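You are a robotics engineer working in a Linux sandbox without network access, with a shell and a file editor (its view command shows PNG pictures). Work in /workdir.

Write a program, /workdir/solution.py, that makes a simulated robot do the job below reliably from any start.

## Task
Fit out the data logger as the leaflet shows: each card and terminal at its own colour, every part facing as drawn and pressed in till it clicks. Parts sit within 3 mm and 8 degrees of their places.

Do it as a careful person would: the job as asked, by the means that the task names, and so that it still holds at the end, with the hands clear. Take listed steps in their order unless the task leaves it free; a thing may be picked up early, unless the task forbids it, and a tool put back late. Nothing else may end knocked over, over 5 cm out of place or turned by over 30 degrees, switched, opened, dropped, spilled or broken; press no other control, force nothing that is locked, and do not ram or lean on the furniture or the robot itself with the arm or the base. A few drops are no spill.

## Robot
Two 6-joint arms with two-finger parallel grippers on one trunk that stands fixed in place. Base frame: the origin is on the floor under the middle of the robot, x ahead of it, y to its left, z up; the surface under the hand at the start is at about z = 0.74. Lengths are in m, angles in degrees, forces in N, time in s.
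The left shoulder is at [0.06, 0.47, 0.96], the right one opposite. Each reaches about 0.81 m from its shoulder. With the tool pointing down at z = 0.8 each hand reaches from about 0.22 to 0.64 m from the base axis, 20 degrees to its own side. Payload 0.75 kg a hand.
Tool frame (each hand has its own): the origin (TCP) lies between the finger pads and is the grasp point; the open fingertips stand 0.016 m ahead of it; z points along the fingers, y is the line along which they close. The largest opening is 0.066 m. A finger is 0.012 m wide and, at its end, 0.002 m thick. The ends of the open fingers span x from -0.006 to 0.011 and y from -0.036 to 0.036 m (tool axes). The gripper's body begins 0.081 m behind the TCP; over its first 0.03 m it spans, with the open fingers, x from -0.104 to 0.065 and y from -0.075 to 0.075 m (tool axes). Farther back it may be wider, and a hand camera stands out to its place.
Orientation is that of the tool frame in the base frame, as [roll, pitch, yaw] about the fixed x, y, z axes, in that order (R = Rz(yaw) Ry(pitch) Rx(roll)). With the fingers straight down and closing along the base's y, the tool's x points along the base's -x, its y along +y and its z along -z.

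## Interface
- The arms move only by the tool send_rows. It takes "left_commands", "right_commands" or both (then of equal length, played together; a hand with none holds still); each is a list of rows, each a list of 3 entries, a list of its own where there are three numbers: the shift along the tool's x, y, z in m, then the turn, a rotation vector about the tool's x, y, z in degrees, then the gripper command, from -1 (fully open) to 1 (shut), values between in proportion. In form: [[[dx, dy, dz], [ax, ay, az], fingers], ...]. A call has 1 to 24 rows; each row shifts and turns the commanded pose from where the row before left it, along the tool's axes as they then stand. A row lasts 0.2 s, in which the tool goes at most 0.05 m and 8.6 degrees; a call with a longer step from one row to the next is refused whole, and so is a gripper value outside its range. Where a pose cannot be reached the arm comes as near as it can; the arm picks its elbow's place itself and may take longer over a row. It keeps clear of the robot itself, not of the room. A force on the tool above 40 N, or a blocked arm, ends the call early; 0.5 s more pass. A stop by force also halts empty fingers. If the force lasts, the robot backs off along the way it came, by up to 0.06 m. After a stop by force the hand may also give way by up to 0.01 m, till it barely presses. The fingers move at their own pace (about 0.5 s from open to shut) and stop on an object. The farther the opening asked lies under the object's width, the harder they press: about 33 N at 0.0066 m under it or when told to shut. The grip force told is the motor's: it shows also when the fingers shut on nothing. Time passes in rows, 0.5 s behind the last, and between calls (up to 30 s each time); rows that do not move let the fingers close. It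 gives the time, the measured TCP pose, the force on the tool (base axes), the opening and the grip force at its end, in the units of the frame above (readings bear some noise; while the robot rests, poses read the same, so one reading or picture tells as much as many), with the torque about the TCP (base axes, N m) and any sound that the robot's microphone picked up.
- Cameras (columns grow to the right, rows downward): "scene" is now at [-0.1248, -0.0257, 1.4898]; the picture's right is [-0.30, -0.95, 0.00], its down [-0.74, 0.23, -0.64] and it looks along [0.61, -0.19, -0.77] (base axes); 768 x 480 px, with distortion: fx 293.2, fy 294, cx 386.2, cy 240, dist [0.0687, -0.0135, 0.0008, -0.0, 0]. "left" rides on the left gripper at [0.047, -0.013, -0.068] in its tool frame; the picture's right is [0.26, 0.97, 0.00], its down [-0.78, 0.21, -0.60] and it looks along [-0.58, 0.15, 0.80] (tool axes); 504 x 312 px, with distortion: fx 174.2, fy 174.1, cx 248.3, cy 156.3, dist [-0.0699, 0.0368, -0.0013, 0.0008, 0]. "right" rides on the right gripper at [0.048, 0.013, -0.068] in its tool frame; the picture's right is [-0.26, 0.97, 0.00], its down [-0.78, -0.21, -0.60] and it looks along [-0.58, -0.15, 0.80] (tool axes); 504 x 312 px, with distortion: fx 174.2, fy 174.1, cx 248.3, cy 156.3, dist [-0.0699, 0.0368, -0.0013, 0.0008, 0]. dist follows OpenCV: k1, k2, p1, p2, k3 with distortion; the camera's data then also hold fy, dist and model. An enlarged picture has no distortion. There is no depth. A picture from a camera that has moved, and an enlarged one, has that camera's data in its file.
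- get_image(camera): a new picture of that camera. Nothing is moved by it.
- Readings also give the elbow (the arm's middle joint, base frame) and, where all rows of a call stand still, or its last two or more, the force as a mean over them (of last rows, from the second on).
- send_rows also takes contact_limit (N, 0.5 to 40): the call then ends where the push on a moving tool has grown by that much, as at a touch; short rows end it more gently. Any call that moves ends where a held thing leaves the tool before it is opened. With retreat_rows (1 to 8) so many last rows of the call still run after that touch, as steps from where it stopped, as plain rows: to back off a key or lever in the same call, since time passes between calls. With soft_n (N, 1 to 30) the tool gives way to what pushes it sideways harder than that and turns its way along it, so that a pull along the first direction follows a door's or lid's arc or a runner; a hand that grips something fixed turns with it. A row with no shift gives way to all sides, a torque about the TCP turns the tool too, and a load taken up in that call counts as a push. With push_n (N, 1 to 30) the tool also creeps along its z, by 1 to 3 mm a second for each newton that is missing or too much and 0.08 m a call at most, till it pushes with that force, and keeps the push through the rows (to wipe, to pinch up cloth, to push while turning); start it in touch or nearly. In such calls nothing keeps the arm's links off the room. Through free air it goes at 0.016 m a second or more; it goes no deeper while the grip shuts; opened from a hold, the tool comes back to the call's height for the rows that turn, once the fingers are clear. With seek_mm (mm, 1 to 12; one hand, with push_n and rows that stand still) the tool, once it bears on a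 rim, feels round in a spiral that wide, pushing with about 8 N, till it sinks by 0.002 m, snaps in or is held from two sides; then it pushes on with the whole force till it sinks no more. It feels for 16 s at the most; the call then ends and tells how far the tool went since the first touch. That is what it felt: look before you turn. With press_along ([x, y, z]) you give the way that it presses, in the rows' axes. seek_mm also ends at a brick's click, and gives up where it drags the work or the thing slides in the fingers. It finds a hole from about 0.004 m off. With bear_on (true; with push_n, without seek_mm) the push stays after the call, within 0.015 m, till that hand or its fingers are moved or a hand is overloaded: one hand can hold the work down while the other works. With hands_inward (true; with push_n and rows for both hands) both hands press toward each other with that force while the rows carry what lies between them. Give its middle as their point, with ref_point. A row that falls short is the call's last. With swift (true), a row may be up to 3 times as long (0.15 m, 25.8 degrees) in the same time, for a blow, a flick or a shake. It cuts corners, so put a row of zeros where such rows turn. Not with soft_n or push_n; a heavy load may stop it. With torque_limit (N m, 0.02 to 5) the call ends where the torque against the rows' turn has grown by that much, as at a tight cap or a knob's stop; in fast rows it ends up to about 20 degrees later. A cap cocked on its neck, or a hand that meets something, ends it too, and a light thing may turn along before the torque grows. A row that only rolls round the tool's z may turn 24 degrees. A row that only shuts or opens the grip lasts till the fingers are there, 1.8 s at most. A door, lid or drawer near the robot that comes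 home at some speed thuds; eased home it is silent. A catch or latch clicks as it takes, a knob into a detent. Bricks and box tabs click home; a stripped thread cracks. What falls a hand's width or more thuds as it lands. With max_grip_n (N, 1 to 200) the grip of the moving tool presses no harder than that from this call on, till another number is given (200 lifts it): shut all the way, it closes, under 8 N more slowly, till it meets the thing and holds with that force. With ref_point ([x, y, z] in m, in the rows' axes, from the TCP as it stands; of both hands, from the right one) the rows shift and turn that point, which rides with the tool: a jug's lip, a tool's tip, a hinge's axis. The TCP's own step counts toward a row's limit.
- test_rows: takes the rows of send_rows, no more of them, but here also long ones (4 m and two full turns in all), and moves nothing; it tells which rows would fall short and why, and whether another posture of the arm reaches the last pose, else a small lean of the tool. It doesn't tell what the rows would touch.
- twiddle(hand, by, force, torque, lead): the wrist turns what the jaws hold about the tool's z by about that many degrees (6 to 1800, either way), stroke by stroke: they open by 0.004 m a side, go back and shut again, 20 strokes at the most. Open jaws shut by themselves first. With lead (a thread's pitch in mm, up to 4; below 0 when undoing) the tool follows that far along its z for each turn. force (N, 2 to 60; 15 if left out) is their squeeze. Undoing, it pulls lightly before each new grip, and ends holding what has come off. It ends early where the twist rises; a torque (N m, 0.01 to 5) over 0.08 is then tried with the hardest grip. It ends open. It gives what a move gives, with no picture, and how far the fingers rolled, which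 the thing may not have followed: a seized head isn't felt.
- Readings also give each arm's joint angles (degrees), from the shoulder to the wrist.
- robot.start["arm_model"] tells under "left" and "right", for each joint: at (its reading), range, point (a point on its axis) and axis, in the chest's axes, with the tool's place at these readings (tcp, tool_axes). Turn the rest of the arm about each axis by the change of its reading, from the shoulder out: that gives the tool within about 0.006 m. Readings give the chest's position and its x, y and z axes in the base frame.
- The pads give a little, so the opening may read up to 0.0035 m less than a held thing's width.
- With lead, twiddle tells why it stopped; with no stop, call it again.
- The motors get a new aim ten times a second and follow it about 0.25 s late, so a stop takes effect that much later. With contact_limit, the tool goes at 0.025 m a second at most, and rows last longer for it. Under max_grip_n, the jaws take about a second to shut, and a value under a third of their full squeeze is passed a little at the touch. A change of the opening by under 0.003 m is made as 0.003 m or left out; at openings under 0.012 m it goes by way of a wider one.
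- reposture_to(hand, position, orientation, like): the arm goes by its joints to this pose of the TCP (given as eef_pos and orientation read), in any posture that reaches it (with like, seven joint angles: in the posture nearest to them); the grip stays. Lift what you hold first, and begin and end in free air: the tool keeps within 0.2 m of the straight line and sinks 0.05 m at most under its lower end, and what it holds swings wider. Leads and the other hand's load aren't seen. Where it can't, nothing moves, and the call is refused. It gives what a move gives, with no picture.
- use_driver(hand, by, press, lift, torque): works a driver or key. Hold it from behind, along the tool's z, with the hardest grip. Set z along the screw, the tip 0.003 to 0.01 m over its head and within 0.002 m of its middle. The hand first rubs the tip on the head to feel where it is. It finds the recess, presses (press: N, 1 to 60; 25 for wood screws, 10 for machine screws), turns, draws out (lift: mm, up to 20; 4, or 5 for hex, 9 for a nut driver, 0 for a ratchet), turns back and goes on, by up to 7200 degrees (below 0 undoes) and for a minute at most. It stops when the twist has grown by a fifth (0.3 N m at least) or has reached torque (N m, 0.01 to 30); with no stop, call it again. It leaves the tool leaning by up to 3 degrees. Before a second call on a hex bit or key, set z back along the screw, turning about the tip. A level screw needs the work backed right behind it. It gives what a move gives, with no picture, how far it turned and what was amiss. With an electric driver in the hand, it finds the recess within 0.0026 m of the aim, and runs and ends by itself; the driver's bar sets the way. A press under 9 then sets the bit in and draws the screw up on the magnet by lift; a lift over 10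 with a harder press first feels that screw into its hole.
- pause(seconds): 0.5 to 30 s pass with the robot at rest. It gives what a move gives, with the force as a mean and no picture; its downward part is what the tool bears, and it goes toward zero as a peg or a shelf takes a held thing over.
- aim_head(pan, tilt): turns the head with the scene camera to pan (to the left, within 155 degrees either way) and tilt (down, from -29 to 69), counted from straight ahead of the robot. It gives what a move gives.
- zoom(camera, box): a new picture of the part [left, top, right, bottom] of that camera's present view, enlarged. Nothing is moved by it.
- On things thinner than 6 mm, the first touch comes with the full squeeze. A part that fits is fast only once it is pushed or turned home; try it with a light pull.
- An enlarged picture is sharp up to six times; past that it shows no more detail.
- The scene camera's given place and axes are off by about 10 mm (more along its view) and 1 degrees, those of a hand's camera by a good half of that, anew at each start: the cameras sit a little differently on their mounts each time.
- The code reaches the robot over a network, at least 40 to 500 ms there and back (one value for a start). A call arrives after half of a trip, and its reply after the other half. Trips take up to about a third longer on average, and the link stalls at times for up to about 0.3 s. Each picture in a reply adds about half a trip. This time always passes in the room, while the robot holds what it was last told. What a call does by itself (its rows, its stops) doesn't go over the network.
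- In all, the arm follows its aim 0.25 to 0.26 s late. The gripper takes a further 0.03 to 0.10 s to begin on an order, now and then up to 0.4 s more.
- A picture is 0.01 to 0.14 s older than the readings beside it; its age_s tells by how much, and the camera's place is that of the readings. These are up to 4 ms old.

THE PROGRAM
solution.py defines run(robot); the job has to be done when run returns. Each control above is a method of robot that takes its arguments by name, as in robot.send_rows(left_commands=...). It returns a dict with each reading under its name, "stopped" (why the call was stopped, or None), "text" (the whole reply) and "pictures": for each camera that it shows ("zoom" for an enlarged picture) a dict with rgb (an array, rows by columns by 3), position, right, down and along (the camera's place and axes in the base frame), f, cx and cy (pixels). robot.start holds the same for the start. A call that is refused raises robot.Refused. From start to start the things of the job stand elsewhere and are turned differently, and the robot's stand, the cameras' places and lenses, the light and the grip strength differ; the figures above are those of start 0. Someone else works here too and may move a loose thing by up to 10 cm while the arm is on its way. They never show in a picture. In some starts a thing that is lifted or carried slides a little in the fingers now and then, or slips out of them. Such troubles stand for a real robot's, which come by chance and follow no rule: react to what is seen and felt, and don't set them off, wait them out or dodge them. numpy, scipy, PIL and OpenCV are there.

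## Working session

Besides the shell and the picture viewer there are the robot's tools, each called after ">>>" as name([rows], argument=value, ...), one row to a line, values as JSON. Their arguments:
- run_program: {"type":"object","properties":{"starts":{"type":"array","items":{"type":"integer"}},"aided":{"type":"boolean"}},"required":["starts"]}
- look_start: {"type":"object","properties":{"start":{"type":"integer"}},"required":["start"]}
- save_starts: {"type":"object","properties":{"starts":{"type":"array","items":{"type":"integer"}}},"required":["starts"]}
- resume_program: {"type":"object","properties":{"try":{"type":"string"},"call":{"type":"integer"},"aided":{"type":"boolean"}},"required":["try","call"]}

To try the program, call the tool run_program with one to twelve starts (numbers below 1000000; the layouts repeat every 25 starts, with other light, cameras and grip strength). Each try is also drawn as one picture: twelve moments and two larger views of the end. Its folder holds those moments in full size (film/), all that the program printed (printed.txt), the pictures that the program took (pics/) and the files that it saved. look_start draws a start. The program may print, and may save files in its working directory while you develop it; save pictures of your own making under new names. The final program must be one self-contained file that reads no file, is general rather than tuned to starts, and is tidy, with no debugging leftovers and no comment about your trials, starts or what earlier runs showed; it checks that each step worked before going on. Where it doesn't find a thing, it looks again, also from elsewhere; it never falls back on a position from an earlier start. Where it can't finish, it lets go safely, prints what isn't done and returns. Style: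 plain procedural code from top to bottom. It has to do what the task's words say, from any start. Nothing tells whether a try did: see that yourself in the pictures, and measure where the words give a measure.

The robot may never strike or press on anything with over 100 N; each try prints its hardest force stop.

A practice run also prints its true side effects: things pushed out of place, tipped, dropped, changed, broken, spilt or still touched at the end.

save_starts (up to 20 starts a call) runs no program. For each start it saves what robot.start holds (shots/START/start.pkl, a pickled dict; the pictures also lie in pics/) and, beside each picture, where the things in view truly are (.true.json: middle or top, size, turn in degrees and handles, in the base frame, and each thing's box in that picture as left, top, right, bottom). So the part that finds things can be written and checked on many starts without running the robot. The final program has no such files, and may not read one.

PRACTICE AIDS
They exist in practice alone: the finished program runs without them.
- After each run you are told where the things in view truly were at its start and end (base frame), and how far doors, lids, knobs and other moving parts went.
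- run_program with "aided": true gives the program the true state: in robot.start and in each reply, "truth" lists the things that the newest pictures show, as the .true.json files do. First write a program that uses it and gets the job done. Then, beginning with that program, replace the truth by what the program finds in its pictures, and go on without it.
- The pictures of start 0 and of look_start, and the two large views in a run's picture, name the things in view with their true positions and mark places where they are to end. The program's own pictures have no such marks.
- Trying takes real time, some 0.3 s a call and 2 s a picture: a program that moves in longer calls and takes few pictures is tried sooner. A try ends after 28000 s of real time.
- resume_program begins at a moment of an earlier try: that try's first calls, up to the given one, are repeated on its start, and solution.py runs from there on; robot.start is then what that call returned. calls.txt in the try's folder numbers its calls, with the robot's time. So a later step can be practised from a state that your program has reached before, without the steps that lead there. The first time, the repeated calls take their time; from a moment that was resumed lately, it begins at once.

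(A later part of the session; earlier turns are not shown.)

```bash
cd /workdir/src; cat a_shapes.py b_things.py
```

```text
"""Fits out the data logger: four cards, the retainer, the radio and three terminals.

Every thing is known by its shape and is found by laying that shape's edges on the cameras' pictures. A planner
chooses the hand and the grip, and sets a part down on the way where no single grip serves. Lengths are in mm,
angles in degrees, poses are 4 x 4 matrices in the base frame.
"""
import cv2
import numpy as np
from numpy.linalg import inv, norm
from scipy.spatial.transform import Rotation

RANDOM = np.random.default_rng(0)


# ---------------------------------------------------------------- poses

def pose(R=np.eye(3), p=(0, 0, 0)):
    T = np.tile(np.eye(4), np.shape(R)[:-2] + (1, 1))
    T[..., :3, :3] = R
    T[..., :3, 3] = p
    return T


def shift(x=0.0, y=0.0, z=0.0):
    return pose(p=(x, y, z))


def spin(axis, angle):
    """A turn, or many, about one coordinate axis."""
    a = np.radians(angle)
    i, j = (axis + 1) % 3, (axis + 2) % 3
    T = np.tile(np.eye(4), np.shape(a) + (1, 1))
    T[..., i, i] = T[..., j, j] = np.cos(a)
    T[..., j, i], T[..., i, j] = np.sin(a), -np.sin(a)
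    return T


def turn_of(T):
    return Rotation.from_matrix(T[..., :3, :3]).as_rotvec(degrees=True)


def nudged(T, x, pivot):
    """T shifted by x[:3] and turned by x[3:] about the pivot, for one x or many."""
    R = Rotation.from_rotvec(x[..., 3:], degrees=True).as_matrix()
    return pose(R, pivot + x[..., :3] - R @ pivot) @ T


def apply(T, P):
    P = np.asarray(P, float)
    moved_points = P @ np.swapaxes(T[..., :3, :3], -1, -2)
    return moved_points + (T[..., None, :3, 3] if T.ndim > 2 and P.ndim > 1 else T[..., :3, 3])


def unit(v):
    return v / np.maximum(norm(v, axis=-1, keepdims=True), 1e-12)


def doubt(sizes, axes=np.eye(4)):
    """The covariance of a shift and a turn that are uncertain by these sizes along the given axes."""
    R = np.kron(np.eye(2), axes[:3, :3])
    return R @ np.diag(np.square(sizes)) @ R.T


# ---------------------------------------------------------------- shapes

def ring(x0, x1, y0, y1, z, r=0.0):
    """A rectangle at height z, anticlockwise, with corners of radius r."""
    if r == 0:
        return np.array([[x1, y1, z], [x0, y1, z], [x0, y0, z], [x1, y0, z]], float)
    corners = [(x1 - r, y1 - r), (x0 + r, y1 - r), (x0 + r, y0 + r), (x1 - r, y0 + r)]
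    return np.array([[x + r * np.cos(a), y + r * np.sin(a), z] for k, (x, y) in enumerate(corners)
                     for a in np.radians(90 * k + np.arange(0, 91, 30))])


def circle(x, y, z, r):
    a = np.radians(np.arange(0, 360, 22.5))
    return np.c_[x + r * np.cos(a), y + r * np.sin(a), np.full(len(a), z)]


def loft(*rings):
    """A convex solid through rings of equally many corners, given from the bottom up."""
    V = np.array(rings, float)
    W = np.roll(V, -1, 1)
    side = unit(np.cross(W[1:] - V[:-1], V[1:] - W[:-1]))
    caps = unit(np.cross(V, W).sum(1)[[0, -1]]) * [[-1], [1]]
    n = V.shape[1]
    around = np.concatenate([np.tile(caps[0], (1, n, 1)), side, np.tile(caps[1], (1, n, 1))])
    edges = np.concatenate([np.stack([V, W, around[:-1], around[1:]], 2).reshape(-1, 4, 3),
                            np.stack([V[:-1], V[1:], np.roll(side, 1, 1), side], 2).reshape(-1, 4, 3)])
    normals = np.r_[side.reshape(-1, 3), caps]
    corners = V.reshape(-1, 3)
    return dict(edges=edges, sharp=(edges[:, 2] * edges[:, 3]).sum(1) < 0.8, corners=corners,
                planes=np.c_[normals, -(normals @ corners.T).max(1)])


def box(x0, x1, y0, y1, z0, z1, r=0.0):
    return loft(ring(x0, x1, y0, y1, z0, r), ring(x0, x1, y0, y1, z1, r))


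def rod(x, y, r, z0, z1):
    return loft(circle(x, y, z0, r), circle(x, y, z1, r))


def pebble(x0, x1, y0, y1, z0, z1, r):
    """A box with all its edges rounded."""
    steps = [(r - r * np.sin(a), r - r * np.cos(a)) for a in np.radians([10, 37, 63, 90])]
    levels = [(z0 + dz, e) for e, dz in steps] + [(z1 - dz, e) for e, dz in steps[::-1]]
    return loft(*[ring(x0 + e, x1 - e, y0 + e, y1 - e, z, r - e) for z, e in levels])


def line(points, normal=(0, 0, 1)):
    """A line through the points that is seen from the side of the normal and hides nothing."""
    V = np.array(points, float)
    n = np.tile(normal, (len(V) - 1, 1))
    return dict(edges=np.stack([V[:-1], V[1:], n, n], 1), sharp=np.ones(len(n), bool), corners=V, planes=None)


def mark(outline):
    return line(np.r_[outline, outline[:1]])


def moved(shapes, T):
    out = []
    for s in shapes:
        edges = s['edges'] @ T[:3, :3].T
        edges[:, :2] += T[:3, 3]
        planes = None if s['planes'] is None else s['planes'] @ inv(T)
        out.append(dict(s, edges=edges, corners=apply(T, s['corners']), planes=planes))
    return out


def wall(x0, x1, y0, y1, z0, z1, cut_x, cut_y):
    """A box whose top is bevelled at x1 and at y0."""
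    return loft(ring(x0, x1, y0, y1, z0), ring(x0, x1, y0, y1, z1 - cut_x - cut_y),
                ring(x0, x1 - cut_x, y0 + cut_y, y1, z1))


def pocket(x, y, hx, hy, thick, z0, z1, lead, cheek=None):
    """Walls with a lead-in round an opening of half sizes hx, hy; with cheek, the long sides are only stubs."""
    spans = [(-hx, hx)] if cheek is None else [(-hx, cheek - hx), (hx - cheek, hx)]
    walls = [wall(-hx - thick, -hx, -hy - thick, hy + thick, z0, z1, lead, 0)]
    walls += [wall(a, b, hy, hy + thick, z0, z1, 0, lead) for a, b in spans]
    return moved(walls + moved(walls, spin(2, 180)), shift(x, y))


# ---------------------------------------------------------------- the things of the job
# The chassis' frame has its origin on the jig under the middle of the chassis, x to the rear and y to the left.

TABLE = 740.0
JIG = 8.0
BOARD = 21.6
SLOTS = {'power card': 62, 'processor card': 34, 'input card': 6, 'memory card': -22}
RACK = {'input card': 142, 'power card': 182, 'memory card': 222, 'processor card': 262}
SOCKETS = {'two way terminal': (2, 62), 'three way terminal': (3, 18), 'four way terminal': (4, -34)}
COLOURS = {'power card': (170, 40, 35), 'processor card': (85, 45, 140), 'input card': (45, 130, 60),
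           'memory card': (215, 170, 40), 'two way terminal': (215, 105, 35), 'three way terminal': (75, 175, 80),
           'four way terminal': (150, 150, 150), 'card retainer': (150, 150, 150), 'radio module': (35, 80, 160)}


def fixture_shapes():
    """The jig with its rack, and the empty chassis on it."""
    shapes = [box(-128, 111.5, -300, 300, -JIG, 0, 10), box(-68, 68, -100, 100, 0, 20, 5),
              box(-65, 65, -96.5, 96.5, 20, BOARD, 4), box(-47, -37, -81, -71, BOARD, 23)]
    rim = [box(-72.5, -69.5, -104.4, 104.4, 0, 4.2), box(-69.5, 69.5, -104.4, -101.4, 0, 4.2)]
    shapes += rim + moved(rim, spin(2, 180))
    shapes += [mark(circle(x, y, BOARD, 2.4)) for x in (-59, 59) for y in (-91, 91)]
    for y in SLOTS.values():
        shapes += [box(-29, -21, y - 8, y + 8, BOARD, 22.6)] + pocket(30, y, 15.5, 1.3, 3, BOARD, 28.6, 1.2)
        shapes += pocket(20, y, 35.25, 1.3, 4, BOARD, 51.7, 2, 4.75)
    for y in RACK.values():
        shapes += pocket(0, y, 35.25, 1.3, 4, 0, 22, 2, 4.75)
    for y in (86, -46):
        shapes += [rod(44, y, 5, BOARD, 82.1), loft(circle(44, y, 82.1, 2.5), circle(44, y, 88.3, 2.5),
                                                    circle(44, y, 89.3, 1.5))]
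    for ways, y in SOCKETS.values():
        shapes += pocket(-50, y, 6.4, 3.75 * ways + 0.4, 2, BOARD, 29.3, 1)
    return shapes + pocket(28, -76, 15.4, 10.4, 2, BOARD, 26.8, 1)


def grips_across(axis, width, points, cost=0.0):
    """Tool poses in a part's frame that close along its x or y with the fingertips at one of the points."""
    return [(shift(*p) @ spin(2, 90 * (1 - axis)) @ spin(1, angle) @ spin(2, flip) @ shift(-2.6, 0, -16), width, cost)
            for p in points for angle in range(0, 360, 6) for flip in (0, 180)]


def resting(shapes, middle, up):
    """The pose in which a part lies on the plane z = 0 with that side up and its middle over the origin."""
    T = pose(Rotation.align_vectors([[0, 0, 1]], [unit(np.array(up, float))])[0].as_matrix()) @ shift(*-middle)
    return shift(z=-min(apply(T, s['corners'])[:, 2].min() for s in shapes)) @ T


def make_part(name, shapes, middle, homes, depth, grips, ups, presses, twins=(), spots=()):
    """homes: where it may end. depth: how far it goes in. ups: the sides that can lie up, the steady ones first.
    presses: where a finger presses it home. twins: turns that leave its outline the same. spots: its dark holes."""
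    middle = np.array(middle, float)
    return dict(name=name, shapes=shapes, middle=middle, homes=homes, depth=depth, presses=presses, spots=spots,
                grips=np.array([g[0] for g in grips]), widths=np.array([g[1] for g in grips]),
                costs=np.array([g[2] for g in grips]), rests=[resting(shapes, middle, up) for up in ups],
                twins=[shift(*middle) @ T @ shift(*-middle) for T in [np.eye(4), *twins]],
                colour=np.array(COLOURS[name], float), T=None, done=False)


def make_card(name):
    shapes = [box(-35, 35, -0.8, 0.8, 5.4, 60), box(-5, 25, -0.8, 0.8, 0, 5.4), pebble(-28, 4, -7, 7, 56, 74, 2),
              mark(ring(-25.5, 1.5, -4, 4, 74.1))]
    grips = grips_across(1, 14, [(-6, 0, 62)]) + grips_across(1, 14, [(-18, 0, 62)], 0.5)
    grips += grips_across(0, 32, [(-12, 0, 66)], 3.0)
    return make_part(name, shapes, (-4, 0, 48), [shift(20, SLOTS[name], BOARD)], 30.1, grips,
                     [(0, 1, 0.1), (0, -1, 0.1)], [(-4, 0, 74)])


def make_retainer():
    holes = [mark(circle(0, y, 10, 2.7)) for y in (-66, 66)]
    shapes = [box(-7, 7, -73, 73, 0, 10, 3)] + holes + moved(holes, shift(z=10) @ spin(1, 180))
    turns = [np.eye(4)] + [shift(z=5) @ spin(axis, 180) @ shift(z=-5) for axis in range(3)]
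    grips = sum((grips_across(0, 14, [(0, y, 5)], (y / 45) ** 2) for y in (-56, -40, -20, 0, 20, 40, 56)), [])
    return make_part('card retainer', shapes, (0, 0, 5), [shift(44, 20, 82.1) @ T for T in turns], 7.2, grips,
                     [(0, 0, 1), (1, 0, 0)], [(0, -55, 10), (0, 55, 10)])


def make_radio():
    antenna = loft(circle(11, 0, 24.2, 2.9), circle(11, 0, 25.7, 3.9), circle(11, 0, 47, 3.9), circle(11, 0, 48.5, 2.9))
    shapes = [box(-15, 15, -10, 10, 0, 7.3), pebble(-18, 18, -12, 12, 7.3, 19.4, 2), box(-14, 4, -9, 9, 19.4, 20.4),
              rod(11, 0, 2.9, 19.4, 24.2), antenna]
    grips = grips_across(0, 36, [(0, 0, 12.5)]) + grips_across(1, 24, [(0, 0, 12.5)])
    return make_part('radio module', shapes, (0, 0, 12), [shift(28, -76, BOARD)], 5.2, grips,
                     [(0, 0, 1), (0, 1, 0), (0, -1, 0), (1, 0, 0), (-1, 0, 0)], [(-4, 0, 20.4)])


def make_terminal(name):
    ways, y = SOCKETS[name]
    w = 3.75 * ways
    shapes = [loft(ring(-5, 5, 1 - w, w - 1, 0), ring(-6, 6, -w, w, 1), ring(-6, 6, -w, w, 19)), box(-4, 6, -w, w, 19, 23)]
    places = 7.5 * np.arange(ways) - w + 3.75
    grips = grips_across(1, 2 * w, [(0, 0, 14)]) + grips_across(0, 12, [(0, 0, 14)], 0.5)
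    return make_part(name, shapes, (0, 0, 11.5), [shift(-50, y, BOARD)], 7.7, grips,
                     [(0, 0, 1), (1, 0, 0), (-1, 0, 0), (0, 1, 0), (0, -1, 0), (0, 0, -1)], [(1, 0, 23)])


FIXTURE = fixture_shapes()
PARTS = [make_card(name) for name in reversed(SLOTS)] + [make_retainer(), make_radio()]
PARTS += [make_terminal(name) for name in SOCKETS]
WORLD = {'chassis': None, 'scene': np.eye(4)}


def standing_shapes(but=None):
    """In the chassis' frame: the fixture and those parts that stand in it."""
    shapes = list(FIXTURE)
    for part in PARTS:
        if part is not but and part.get('lodged'):
            shapes += moved(part['shapes'], inv(WORLD['chassis']) @ part['T'])
    return shapes


def loose_shapes(but=None):
    return [s for part in PARTS if part is not but and part['T'] is not None and not part.get('lodged')
            for s in moved(part['shapes'], part['T'])]
```

```bash
cd /workdir/src; cat c_vision.py d_arms.py
```

```text
# ---------------------------------------------------------------- laying shapes on pictures

def camera_pose(picture):
    axes = np.c_[picture['right'], picture['down'], picture['along']]
    return pose(Rotation.from_matrix(axes).as_matrix(), np.array(picture['position']) * 1000)


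def make_view(picture, T, cover=()):
    """An enlarged picture, taken from T with the shapes of cover in the way, made ready for finding edges."""
    rgb = np.ascontiguousarray(picture['rgb'])
    tone = cv2.GaussianBlur(np.log(rgb.astype(np.float32) + 25), (0, 0), 0.8)
    grain = 2.0 * np.median(norm(tone[2:] - tone[:-2], axis=2)) + 0.01
    dx, dy = cv2.Sobel(tone, cv2.CV_32F, 1, 0) / 4, cv2.Sobel(tone, cv2.CV_32F, 0, 1) / 4
    xx, xy, yy = (dx * dx).sum(2), (dx * dy).sum(2), (dy * dy).sum(2)
    flow = np.dstack([xx - yy, 2 * xy]) / (xx + yy + (2 * grain) ** 2)[..., None]
    return dict(rgb=rgb, tone=tone, grain=grain, flow=flow.astype(np.float32), T=T, cover=list(cover),
                f=float(picture['f']), c=np.array([picture['cx'], picture['cy']], float))


def project(view, P):
    Q = apply(inv(view['T']), P)
    return Q[..., :2] / np.maximum(Q[..., 2:], 1e-3) * view['f'] + view['c']


def inside(view, uv, margin=4):
    height, width = view['rgb'].shape[:2]
    return (uv > margin).all(-1) & (uv < [width - 1 - margin, height - 1 - margin]).all(-1)


def sample(image, uv):
    flat = uv.astype(np.float32).reshape(-1, uv.shape[-2], 2)
    out = cv2.remap(image, flat, None, cv2.INTER_LINEAR, borderMode=cv2.BORDER_REPLICATE)
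    return out.reshape(uv.shape[:-1] + image.shape[2:])


def hidden(P, eye, shapes):
    """Which of the points P lie behind or in one of the solids, seen from the eye."""
    out = np.zeros(len(P), bool)
    ray = P - eye
    length = norm(ray, axis=1)
    for s in shapes:
        if s['planes'] is None:
            continue
        low, high = s['corners'].min(0), s['corners'].max(0)
        middle = (low + high) / 2 - eye
        along = np.clip(ray @ middle / length ** 2, 0, 1)
        near = np.flatnonzero(~out & (norm(along[:, None] * ray - middle, axis=1) < norm(high - low) / 2))
        if len(near):
            a = s['planes'][:, :3] @ eye + s['planes'][:, 3] + 0.01
            b = ray[near] @ s['planes'][:, :3].T
            t = -a / np.where(np.abs(b) < 1e-9, 1e-9, b)
            out[near] = np.where(b <= -1e-9, t, 0).max(1).clip(0) < np.where(b > -1e-9, t, 1).min(1).clip(None, 1)
    return out


def edge_points(shapes, T, view, gap=5.0):
    """Points about gap pixels apart on the edges that the view shows of the shapes at T; their pixels and normals."""
    edges = np.concatenate([s['edges'] for s in shapes])
    sharp = np.concatenate([s['sharp'] for s in shapes])
    eye = apply(inv(T), view['T'][:3, 3])
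    facing = (unit(eye - edges[:, 0])[:, None] * edges[:, 2:]).sum(2)
    index = np.flatnonzero(np.where(sharp, facing.max(1) > 0.03, facing[:, 0] * facing[:, 1] < 0))
    a, b = edges[index, 0], edges[index, 1]
    steps = norm(np.cross(b - a, unit(a + b - 2 * eye)), axis=1) * view['f'] / norm((a + b) / 2 - eye, axis=1) / gap
    marks = np.arange(0.5, steps.sum())
    k = np.searchsorted(np.cumsum(steps), marks)
    part = (np.cumsum(steps)[k] - marks) / steps[k]
    P, way = a[k] + (b - a)[k] * part[:, None], unit(b - a)[k]
    uv = project(view, apply(T, P))
    keep = np.flatnonzero(inside(view, uv))
    lifted = P[keep] + 0.3 * unit(eye - P[keep])
    keep = keep[~hidden(lifted, eye, shapes) & ~hidden(apply(T, lifted), view['T'][:3, 3], view['cover'])]
    tangent = unit(project(view, apply(T, P[keep] + 0.1 * way[keep])) - uv[keep])
    view['last'] = index[k][keep], part[keep]  #D
    return P[keep], uv[keep], tangent[:, ::-1] * [1, -1]


def find_edges(view, uv, normal, reach):
    """For each point the offsets along its normal of the steps in colour near it, and how clear they are."""
    offsets = np.arange(-reach - 2, reach + 2.1, 1.0)
    across = uv[:, None] + offsets[:, None] * normal[:, None]
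    along = normal[:, None, ::-1] * [1, -1]
    profile = sum(sample(view['tone'], across + k * along) for k in (-2, -1, 0, 1, 2)) / 5
    slope = norm(profile[:, 2:] - profile[:, :-2], axis=2)
    a, b, c = slope[:, :-2], slope[:, 1:-1], slope[:, 2:]
    peak = (b >= a) & (b > c)
    place = offsets[2:-2] + np.where(peak, 0.5 * (c - a) / np.maximum(2 * b - a - c, 1e-6), 0)
    clear = peak * b ** 3 / (b ** 3 + view['grain'] ** 3)
    return place, clear * (0.5 + 0.5 * b / (b + 4 * view['grain']))


def fit(shapes, T, views, spread, pivot, x, reaches=(6, 3)):
    """Refines the nudge x of T till the shapes' edges lie on those of the views.

    Gives the nudge, the share of the edges that were found, and the information matrix."""
    prior = inv(spread)
    score, H = 0.0, prior
    for reach in reaches:
        sets = [(view, *edge_points(shapes, nudged(T, x, pivot), view)) for view in views]
        sets = [(view, P, uv, normal, *find_edges(view, uv, normal, reach)) for view, P, uv, normal in sets
                if len(P) > 8]
        if not sets:
            return x, 0.0, prior
        for blur in np.geomspace(reach / 2, max(0.8, reach / 6), 6):
            H, g, hits = prior.copy(), -prior @ x, []
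            for view, P, first, normal, place, clear in sets:
                X = apply(nudged(T, x, pivot), P)
                uv = project(view, X)
                gaps = place - ((uv - first) * normal).sum(1)[:, None]
                pulls = clear * np.exp(-0.5 * (gaps / blur) ** 2)
                total = pulls.sum(1)
                gap, weight = (pulls * gaps).sum(1) / (total + 1e-9), total / (total + 0.15) / (3 * blur ** 2)
                depth = (X - view['T'][:3, 3]) @ view['T'][:3, 2]
                d = np.c_[normal * view['f'], -((uv - view['c']) * normal).sum(1)] @ view['T'][:3, :3].T
                J = np.c_[d, np.radians(np.cross(X - pivot - x[:3], d))] / depth[:, None]
                H += J.T @ (J * weight[:, None])
                g += J.T @ (gap * weight)
                hits.append(pulls.max(1))
            x = x + np.linalg.solve(H, g)
            score = np.concatenate(hits).mean()
    return x, score, H


def doubled(normal):
    """Directions in the form of a view's flow, in which opposite ones are the same."""
    return np.c_[normal[:, 0] ** 2 - normal[:, 1] ** 2, 2 * normal[:, 0] * normal[:, 1]].astype(np.float32)


def locate(shapes, T, views, spread, pivot, count=4000):
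    """Searches the poses near T, within the covariance spread about the pivot, for the one that the views show."""
    sets = []
    for view in views:
        P, uv, normal = edge_points(shapes, T, view, 3.0)
        chosen = RANDOM.permutation(len(P))[:160]
        if len(P) > 8:
            sets.append((view, P[chosen], doubled(normal[chosen])))
    if not sets:
        return dict(T=T, x=np.zeros(6), score=0.0, H=inv(spread))
    root = np.linalg.cholesky(spread)
    view, P, _ = sets[0]
    trial = project(view, apply(nudged(T, RANDOM.normal(size=(50, 6)) @ root.T, pivot), P))
    scatter = np.median(norm(trial - np.median(trial, 0), axis=2))
    best = np.zeros((1, 6))
    for size, keep in ((1.3, 60), (0.4, 30), (0.15, count)):
        Z = best[RANDOM.integers(len(best), size=count)] + size * RANDOM.normal(size=(count, 6))
        poses, blur = nudged(T, Z @ root.T, pivot), float(np.clip(size * scatter / 6, 1.2, 8))
        merit = sum((sample(cv2.GaussianBlur(view['flow'], (0, 0), blur), project(view, apply(poses, P))) * way)
                    .sum(2).mean(1) for view, P, way in sets)
        best = Z[np.argsort(-merit * np.exp(-0.004 * (Z ** 2).sum(1)))[:keep]]
    pixels = project(sets[0][0], apply(nudged(T, best[:400] @ root.T, pivot), sets[0][1]))
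    fresh, results = np.ones(len(pixels), bool), [fit(shapes, T, views, spread, pivot, np.zeros(6))]
    while fresh.any() and len(results) < 4:
        k = fresh.argmax()
        fresh &= norm(pixels - pixels[k], axis=2).mean(1) > 3
        results.append(fit(shapes, T, views, spread, pivot, root @ best[k]))
    x, score, H = max(results, key=lambda r: r[1] - 0.001 * r[0] @ inv(spread) @ r[0])
    return dict(T=nudged(T, x, pivot), x=x, score=score, H=H)


# ---------------------------------------------------------------- the arms

SIDE = {'left': 1, 'right': -1}
LOW = np.array([-175, -104, 11.3, -175, 0, -175])
HIGH = np.array([175, 70, 178, 175, 126, 175])
STIFFNESS = np.array([6.0, 4.8, 4.0, 1.0, 2.5, 1.0])  # N m for each degree
STICTION = np.array([0.04, 0.6, 0.2, 0.0, 0.05, 0.0])
FINENESS = 1 / np.array([0.3, 0.3, 0.6, 0.6, 0.6, 0.6])
ARMS = {hand: dict(grip=-1.0, lead=np.array([0, -1.1, -0.4, 0, 0, 0]), slack=np.zeros(6), error=np.zeros(9),
                   doubt=np.diag(np.square([1.5, 1.5, 2, 2.5, 2.5, 2.5, 10, 10, 5])), held=None) for hand in SIDE}


def frames(hand, q):
    """The frames of the six joints and of the tool, for one set of joint angles or many."""
    q, s = np.asarray(q, float), SIDE[hand]
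    waist = shift(60, 470 * s, 960) @ spin(2, -s * q[..., 0])
    shoulder = waist @ spin(1, q[..., 1])
    elbow = shoulder @ shift(60, 0, 300) @ spin(1, q[..., 2])
    forearm = elbow @ shift(z=300) @ spin(2, -s * q[..., 3])
    wrist = forearm @ spin(1, q[..., 4])
    roll = wrist @ spin(2, -s * q[..., 5])
    return waist, shoulder, elbow, forearm, wrist, roll, roll @ shift(z=199.7)


def jacobian(hand, q):
    """The tool's shift and turn for each degree of each joint."""
    F, s = frames(hand, q), SIDE[hand]
    axes = np.array([-s * F[k][:3, 2] if k in (0, 3, 5) else F[k][:3, 1] for k in range(6)])
    levers = np.array([F[6][:3, 3] - F[k][:3, 3] for k in range(6)])
    return np.r_[np.radians(np.cross(axes, levers)).T, axes.T]


def solve_joints(hand, T):
    """The joint angles that put an ideal arm's tool at T; nan where that is too far."""
    s = SIDE[hand]
    d = T[..., :3, 3] - 199.7 * T[..., :3, 2] - [60, 470 * s, 960]
    upper, offset = np.hypot(60, 300), np.arctan2(60, 300)
    cosine = ((d ** 2).sum(-1) - upper ** 2 - 300 ** 2) / (600 * upper)
    bend = np.arccos(np.where(np.abs(cosine) < 1, cosine, np.nan))
    lift = np.arctan2(np.hypot(d[..., 0], d[..., 1]), d[..., 2])
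    lift = lift - np.arctan2(300 * np.sin(bend), upper + 300 * np.cos(bend))
    heading = np.arctan2(d[..., 1], d[..., 0])
    R = spin(1, -np.degrees(lift + bend)) @ spin(2, -np.degrees(heading)) @ T
    return np.degrees(np.stack([-s * heading, lift - offset, bend + offset, -s * np.arctan2(R[..., 1, 2], R[..., 0, 2]),
                                np.arccos(R[..., 2, 2].clip(-1, 1)), -s * np.arctan2(R[..., 2, 1], -R[..., 2, 0])], -1))


def tool_at(hand, q):
    """Where the tool truly is when the joints read q, by what the hand's camera has shown of the arm's errors."""
    error = ARMS[hand]['error']
    return shift(*error[6:]) @ frames(hand, q + error[:6])[6]


def joints_for(hand, T):
    """What the joints read when the tool truly is at T."""
    error = ARMS[hand]['error']
    q = solve_joints(hand, shift(*-error[6:]) @ T) - error[:6]
    return (q + 180) % 360 - 180


def tool_now(hand):
    return tool_at(hand, ARMS[hand]['q'])


def leaning(heading, lean, flip=0):
    """The tool pointing down and leaning toward the heading; with a flip of 180 its camera is on the upper side."""
    return spin(2, heading) @ spin(1, 180 - np.asarray(lean, float)) @ spin(2, flip)


def note_pose(hand, T):
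    """Takes in a read pose of the tool. The farther the arm has gone, the less its known errors hold."""
    arm = ARMS[hand]
    q = solve_joints(hand, T)
    travel = min(np.abs(q - arm.get('q', q)).max(), 40.0)
    arm['doubt'] = arm['doubt'] + np.diag(np.square([0.02, 0.03, 0.04, 0.07, 0.06, 0.07, 0.1, 0.1, 0.1])) * travel
    arm['read'], arm['q'] = T, q


def note_reply(reply):
    for hand in SIDE:
        turn = Rotation.from_euler('xyz', reply[hand + '_orientation'], degrees=True).as_matrix()
        note_pose(hand, pose(turn, np.array(reply[hand + '_eef_pos']) * 1000))
        ARMS[hand]['width'] = reply[hand + '_gripper_width'] * 1000
        ARMS[hand]['force'] = np.array(reply[hand + '_force'])
    return reply


def jump(robot, hand, q):
    """Goes by the joints to q, which also makes the commanded pose known."""
    arm = ARMS[hand]
    T = frames(hand, q + arm['lead'])[6]
    note_reply(robot.reposture_to(hand=hand, position=(T[:3, 3] / 1000).tolist(), like=np.insert(q, 2, 0).tolist(),
                                  orientation=Rotation.from_matrix(T[:3, :3]).as_euler('xyz', degrees=True).tolist()))
    arm.update(aim=T, slack=np.zeros(6))


def send(robot, hand, aims, hold=1, **options):
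    """Commands the tool through the poses, a row for each, in steps of whole tenths of a mm. Gives the last reply."""
    arm, rows = ARMS[hand], []
    for T in aims:
        step = inv(arm['aim']) @ T
        step[:3, 3] = step[:3, 3].round(1)
        rows.append([(step[:3, 3] / 1000).tolist(), turn_of(step).tolist(), arm['grip']])
        arm['aim'] = arm['aim'] @ step
    rows += [[[0, 0, 0], [0, 0, 0], arm['grip']]] * hold
    for k in range(0, len(rows), 24):
        reply = note_reply(robot.send_rows(**{hand + '_commands': rows[k:k + 24]}, **options))
        if reply['stopped']:
            print('  stop:', reply['stopped'])  #D
            arm.update(aim=arm['read'], slack=np.zeros(6))
            break
    return reply


def between(hand, a, b, pace):
    """Joint angles from a to b, a left out, so close that the tool goes less than pace and 7.5 degrees at a time."""
    T = frames(hand, np.linspace(a, b, 21))[6]
    D = inv(T[:-1]) @ T[1:]
    count = 20 * max(norm(D[:, :3, 3], axis=1).max() / pace, norm(turn_of(D), axis=1).max() / 7.5)
    return np.linspace(a, b, int(count) + 2)[1:]


def follow(robot, hand, path, pace=35.0, load=0.0):
    """Leads the joints through the path, ahead of them by their sag and stiction, ending with a downward load in N."""
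    arm = ARMS[hand]
    push = -np.degrees(jacobian(hand, path[-1])[2]) * load / 1000 / STIFFNESS
    last, command, commands = arm['q'], solve_joints(hand, arm['aim']), []
    for k, goal in enumerate(path):
        for q in between(hand, last, goal, pace):
            arm['slack'] = np.clip(arm['slack'] + 8 * (q - last), -STICTION, STICTION)
            wanted = q + arm['lead'] + (STICTION * np.sign(push) + push if load else arm['slack'])
            wanted[2] = max(wanted[2], 16.0)
            commands += list(between(hand, command, wanted, max(pace, 20.0) + 12))
            last, command = q, wanted
    return send(robot, hand, frames(hand, commands)[6])


def straight(hand, T):
    """Joint angles along the straight way from where the tool is to T, as far as the arm can follow it."""
    start = tool_now(hand)
    x = np.r_[T[:3, 3] - start[:3, 3], turn_of(T @ inv(start))]
    shares = np.linspace(0, 1, int(norm(x[:3]) / 15) + 2)[1:]
    path = joints_for(hand, nudged(start, shares[:, None] * x, start[:3, 3]))
    steps = np.abs(np.diff(np.r_[[ARMS[hand]['q']], path], axis=0)).max(1)
    good = (steps < 90) & (path > LOW).all(1) & (path < HIGH).all(1)
    return path[np.logical_and.accumulate(good)]


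def glide(robot, hand, T, pace=20.0):
    """Moves the tool straight to T. Tells whether it could set out for all the way and was not stopped."""
    path = straight(hand, T)
    if not len(path):
        return False
    return not follow(robot, hand, path, pace)['stopped'] and norm(tool_at(hand, path[-1]) - T) < 0.1


def steer(robot, hand, T, point, load=0.0):
    """One small step that takes the point, which rides with the tool, to its place at T; and adds a downward load.

    Shoulder and elbow stick when they turn back, so the other joints stand in for them where they can."""
    arm, now = ARMS[hand], tool_now(hand)
    J = jacobian(hand, arm['q'] + arm['error'][:6])
    J[:3] += np.radians(np.cross(J[3:].T, now[:3, :3] @ point)).T
    x = np.r_[apply(T, point) - apply(now, point), turn_of(T @ inv(now))] * [0.6, 0.6, 1, 0.5, 0.5, 0.5]
    A, b = J * FINENESS[:, None], x * FINENESS
    options = []
    for free in ([1, 1, 1, 1, 1, 1], [1, 0, 1, 1, 1, 1], [1, 1, 0, 1, 1, 1], [1, 0, 0, 1, 1, 1]):
        step = np.linalg.solve((A * free).T @ (A * free) + 0.2 * np.eye(6), (A * free).T @ b)
        options.append((((A @ step - b) ** 2).sum() + 5 * (step * arm['slack'] < 0)[1:3].sum(), step))
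    step = min(options, key=lambda option: option[0])[1]
    step = step / max(np.abs(step).max() / 4, 1) - np.degrees(J[2]) * load / 1000 / STIFFNESS
    slack = np.clip(arm['slack'] + 8 * step, -STICTION, STICTION)
    command = solve_joints(hand, arm['aim'])
    wanted = np.maximum(command + step + slack - arm['slack'], LOW + 4)
    arm['slack'] = slack
    return send(robot, hand, frames(hand, between(hand, command, wanted, 6))[6])


def gap_to(hand, T, point):
    return apply(tool_now(hand), point) - apply(T, point)


def sink(robot, hand, T, point, pace, patience=3):
    """Lowers the point that rides with the tool along its plumb line to its place at T, or till it meets something.

    Gives the height that is left."""
    arm, stalls = ARMS[hand], 0
    for _ in range(60):
        gap = gap_to(hand, T, point)
        if stalls >= patience or gap[2] < 0.5 and (norm(gap[:2]) < 0.5 or gap[2] < -1):
            break
        step = np.clip(gap[2], 0.3, pace)
        if steer(robot, hand, shift(z=gap[2] - step) @ T, point)['stopped']:
            break
        print('    sink', gap_to(hand, T, point).round(1), turn_of(tool_now(hand) @ inv(T)).round(1), arm['force'], (solve_joints(hand, arm['aim']) - arm['q']).round(1))  #D
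        if gap[2] - gap_to(hand, T, point)[2] < 0.3 * step:
            stalls += 1
        else:
            stalls, arm['lead'] = 0, solve_joints(hand, arm['aim']) - arm['q'] - arm['slack']
    return gap_to(hand, T, point)[2]


def set_fingers(robot, hand, opening):
    """Opens the fingers to that width, or shuts them with 0. Gives the width that they have come to."""
    ARMS[hand]['grip'] = float(np.clip(1 - opening / 33, -1, 1))
    send(robot, hand, [], 4)
    return ARMS[hand]['width']


def finger_shapes(width):
    w = width / 2
    return [loft(*[ring(x0, x1, *sorted([s * (w + inner), s * (w + outer)]), z) for x0, x1, inner, outer, z in
                   ((-28, 33, 4, 26, -52), (-22, 32, 3, 25, -35), (-3.3, 8.5, -0.7, 2.8, 17))]) for s in (-1, 1)]


def finger_outline(width):
    """The fingers' edges as their own hand's camera sees them."""
    edge = np.array([[13.7, 15.5, -15], [7.5, 1.76, 16], [7.5, 0, 16], [-2.3, 0, 16], [-18.8, 4.5, -30]])
    return [line(((edge + [0, width / 2, 0]) * [1, s, 1])[::s], (1, 0, 0)) for s in (-1, 1)]
```

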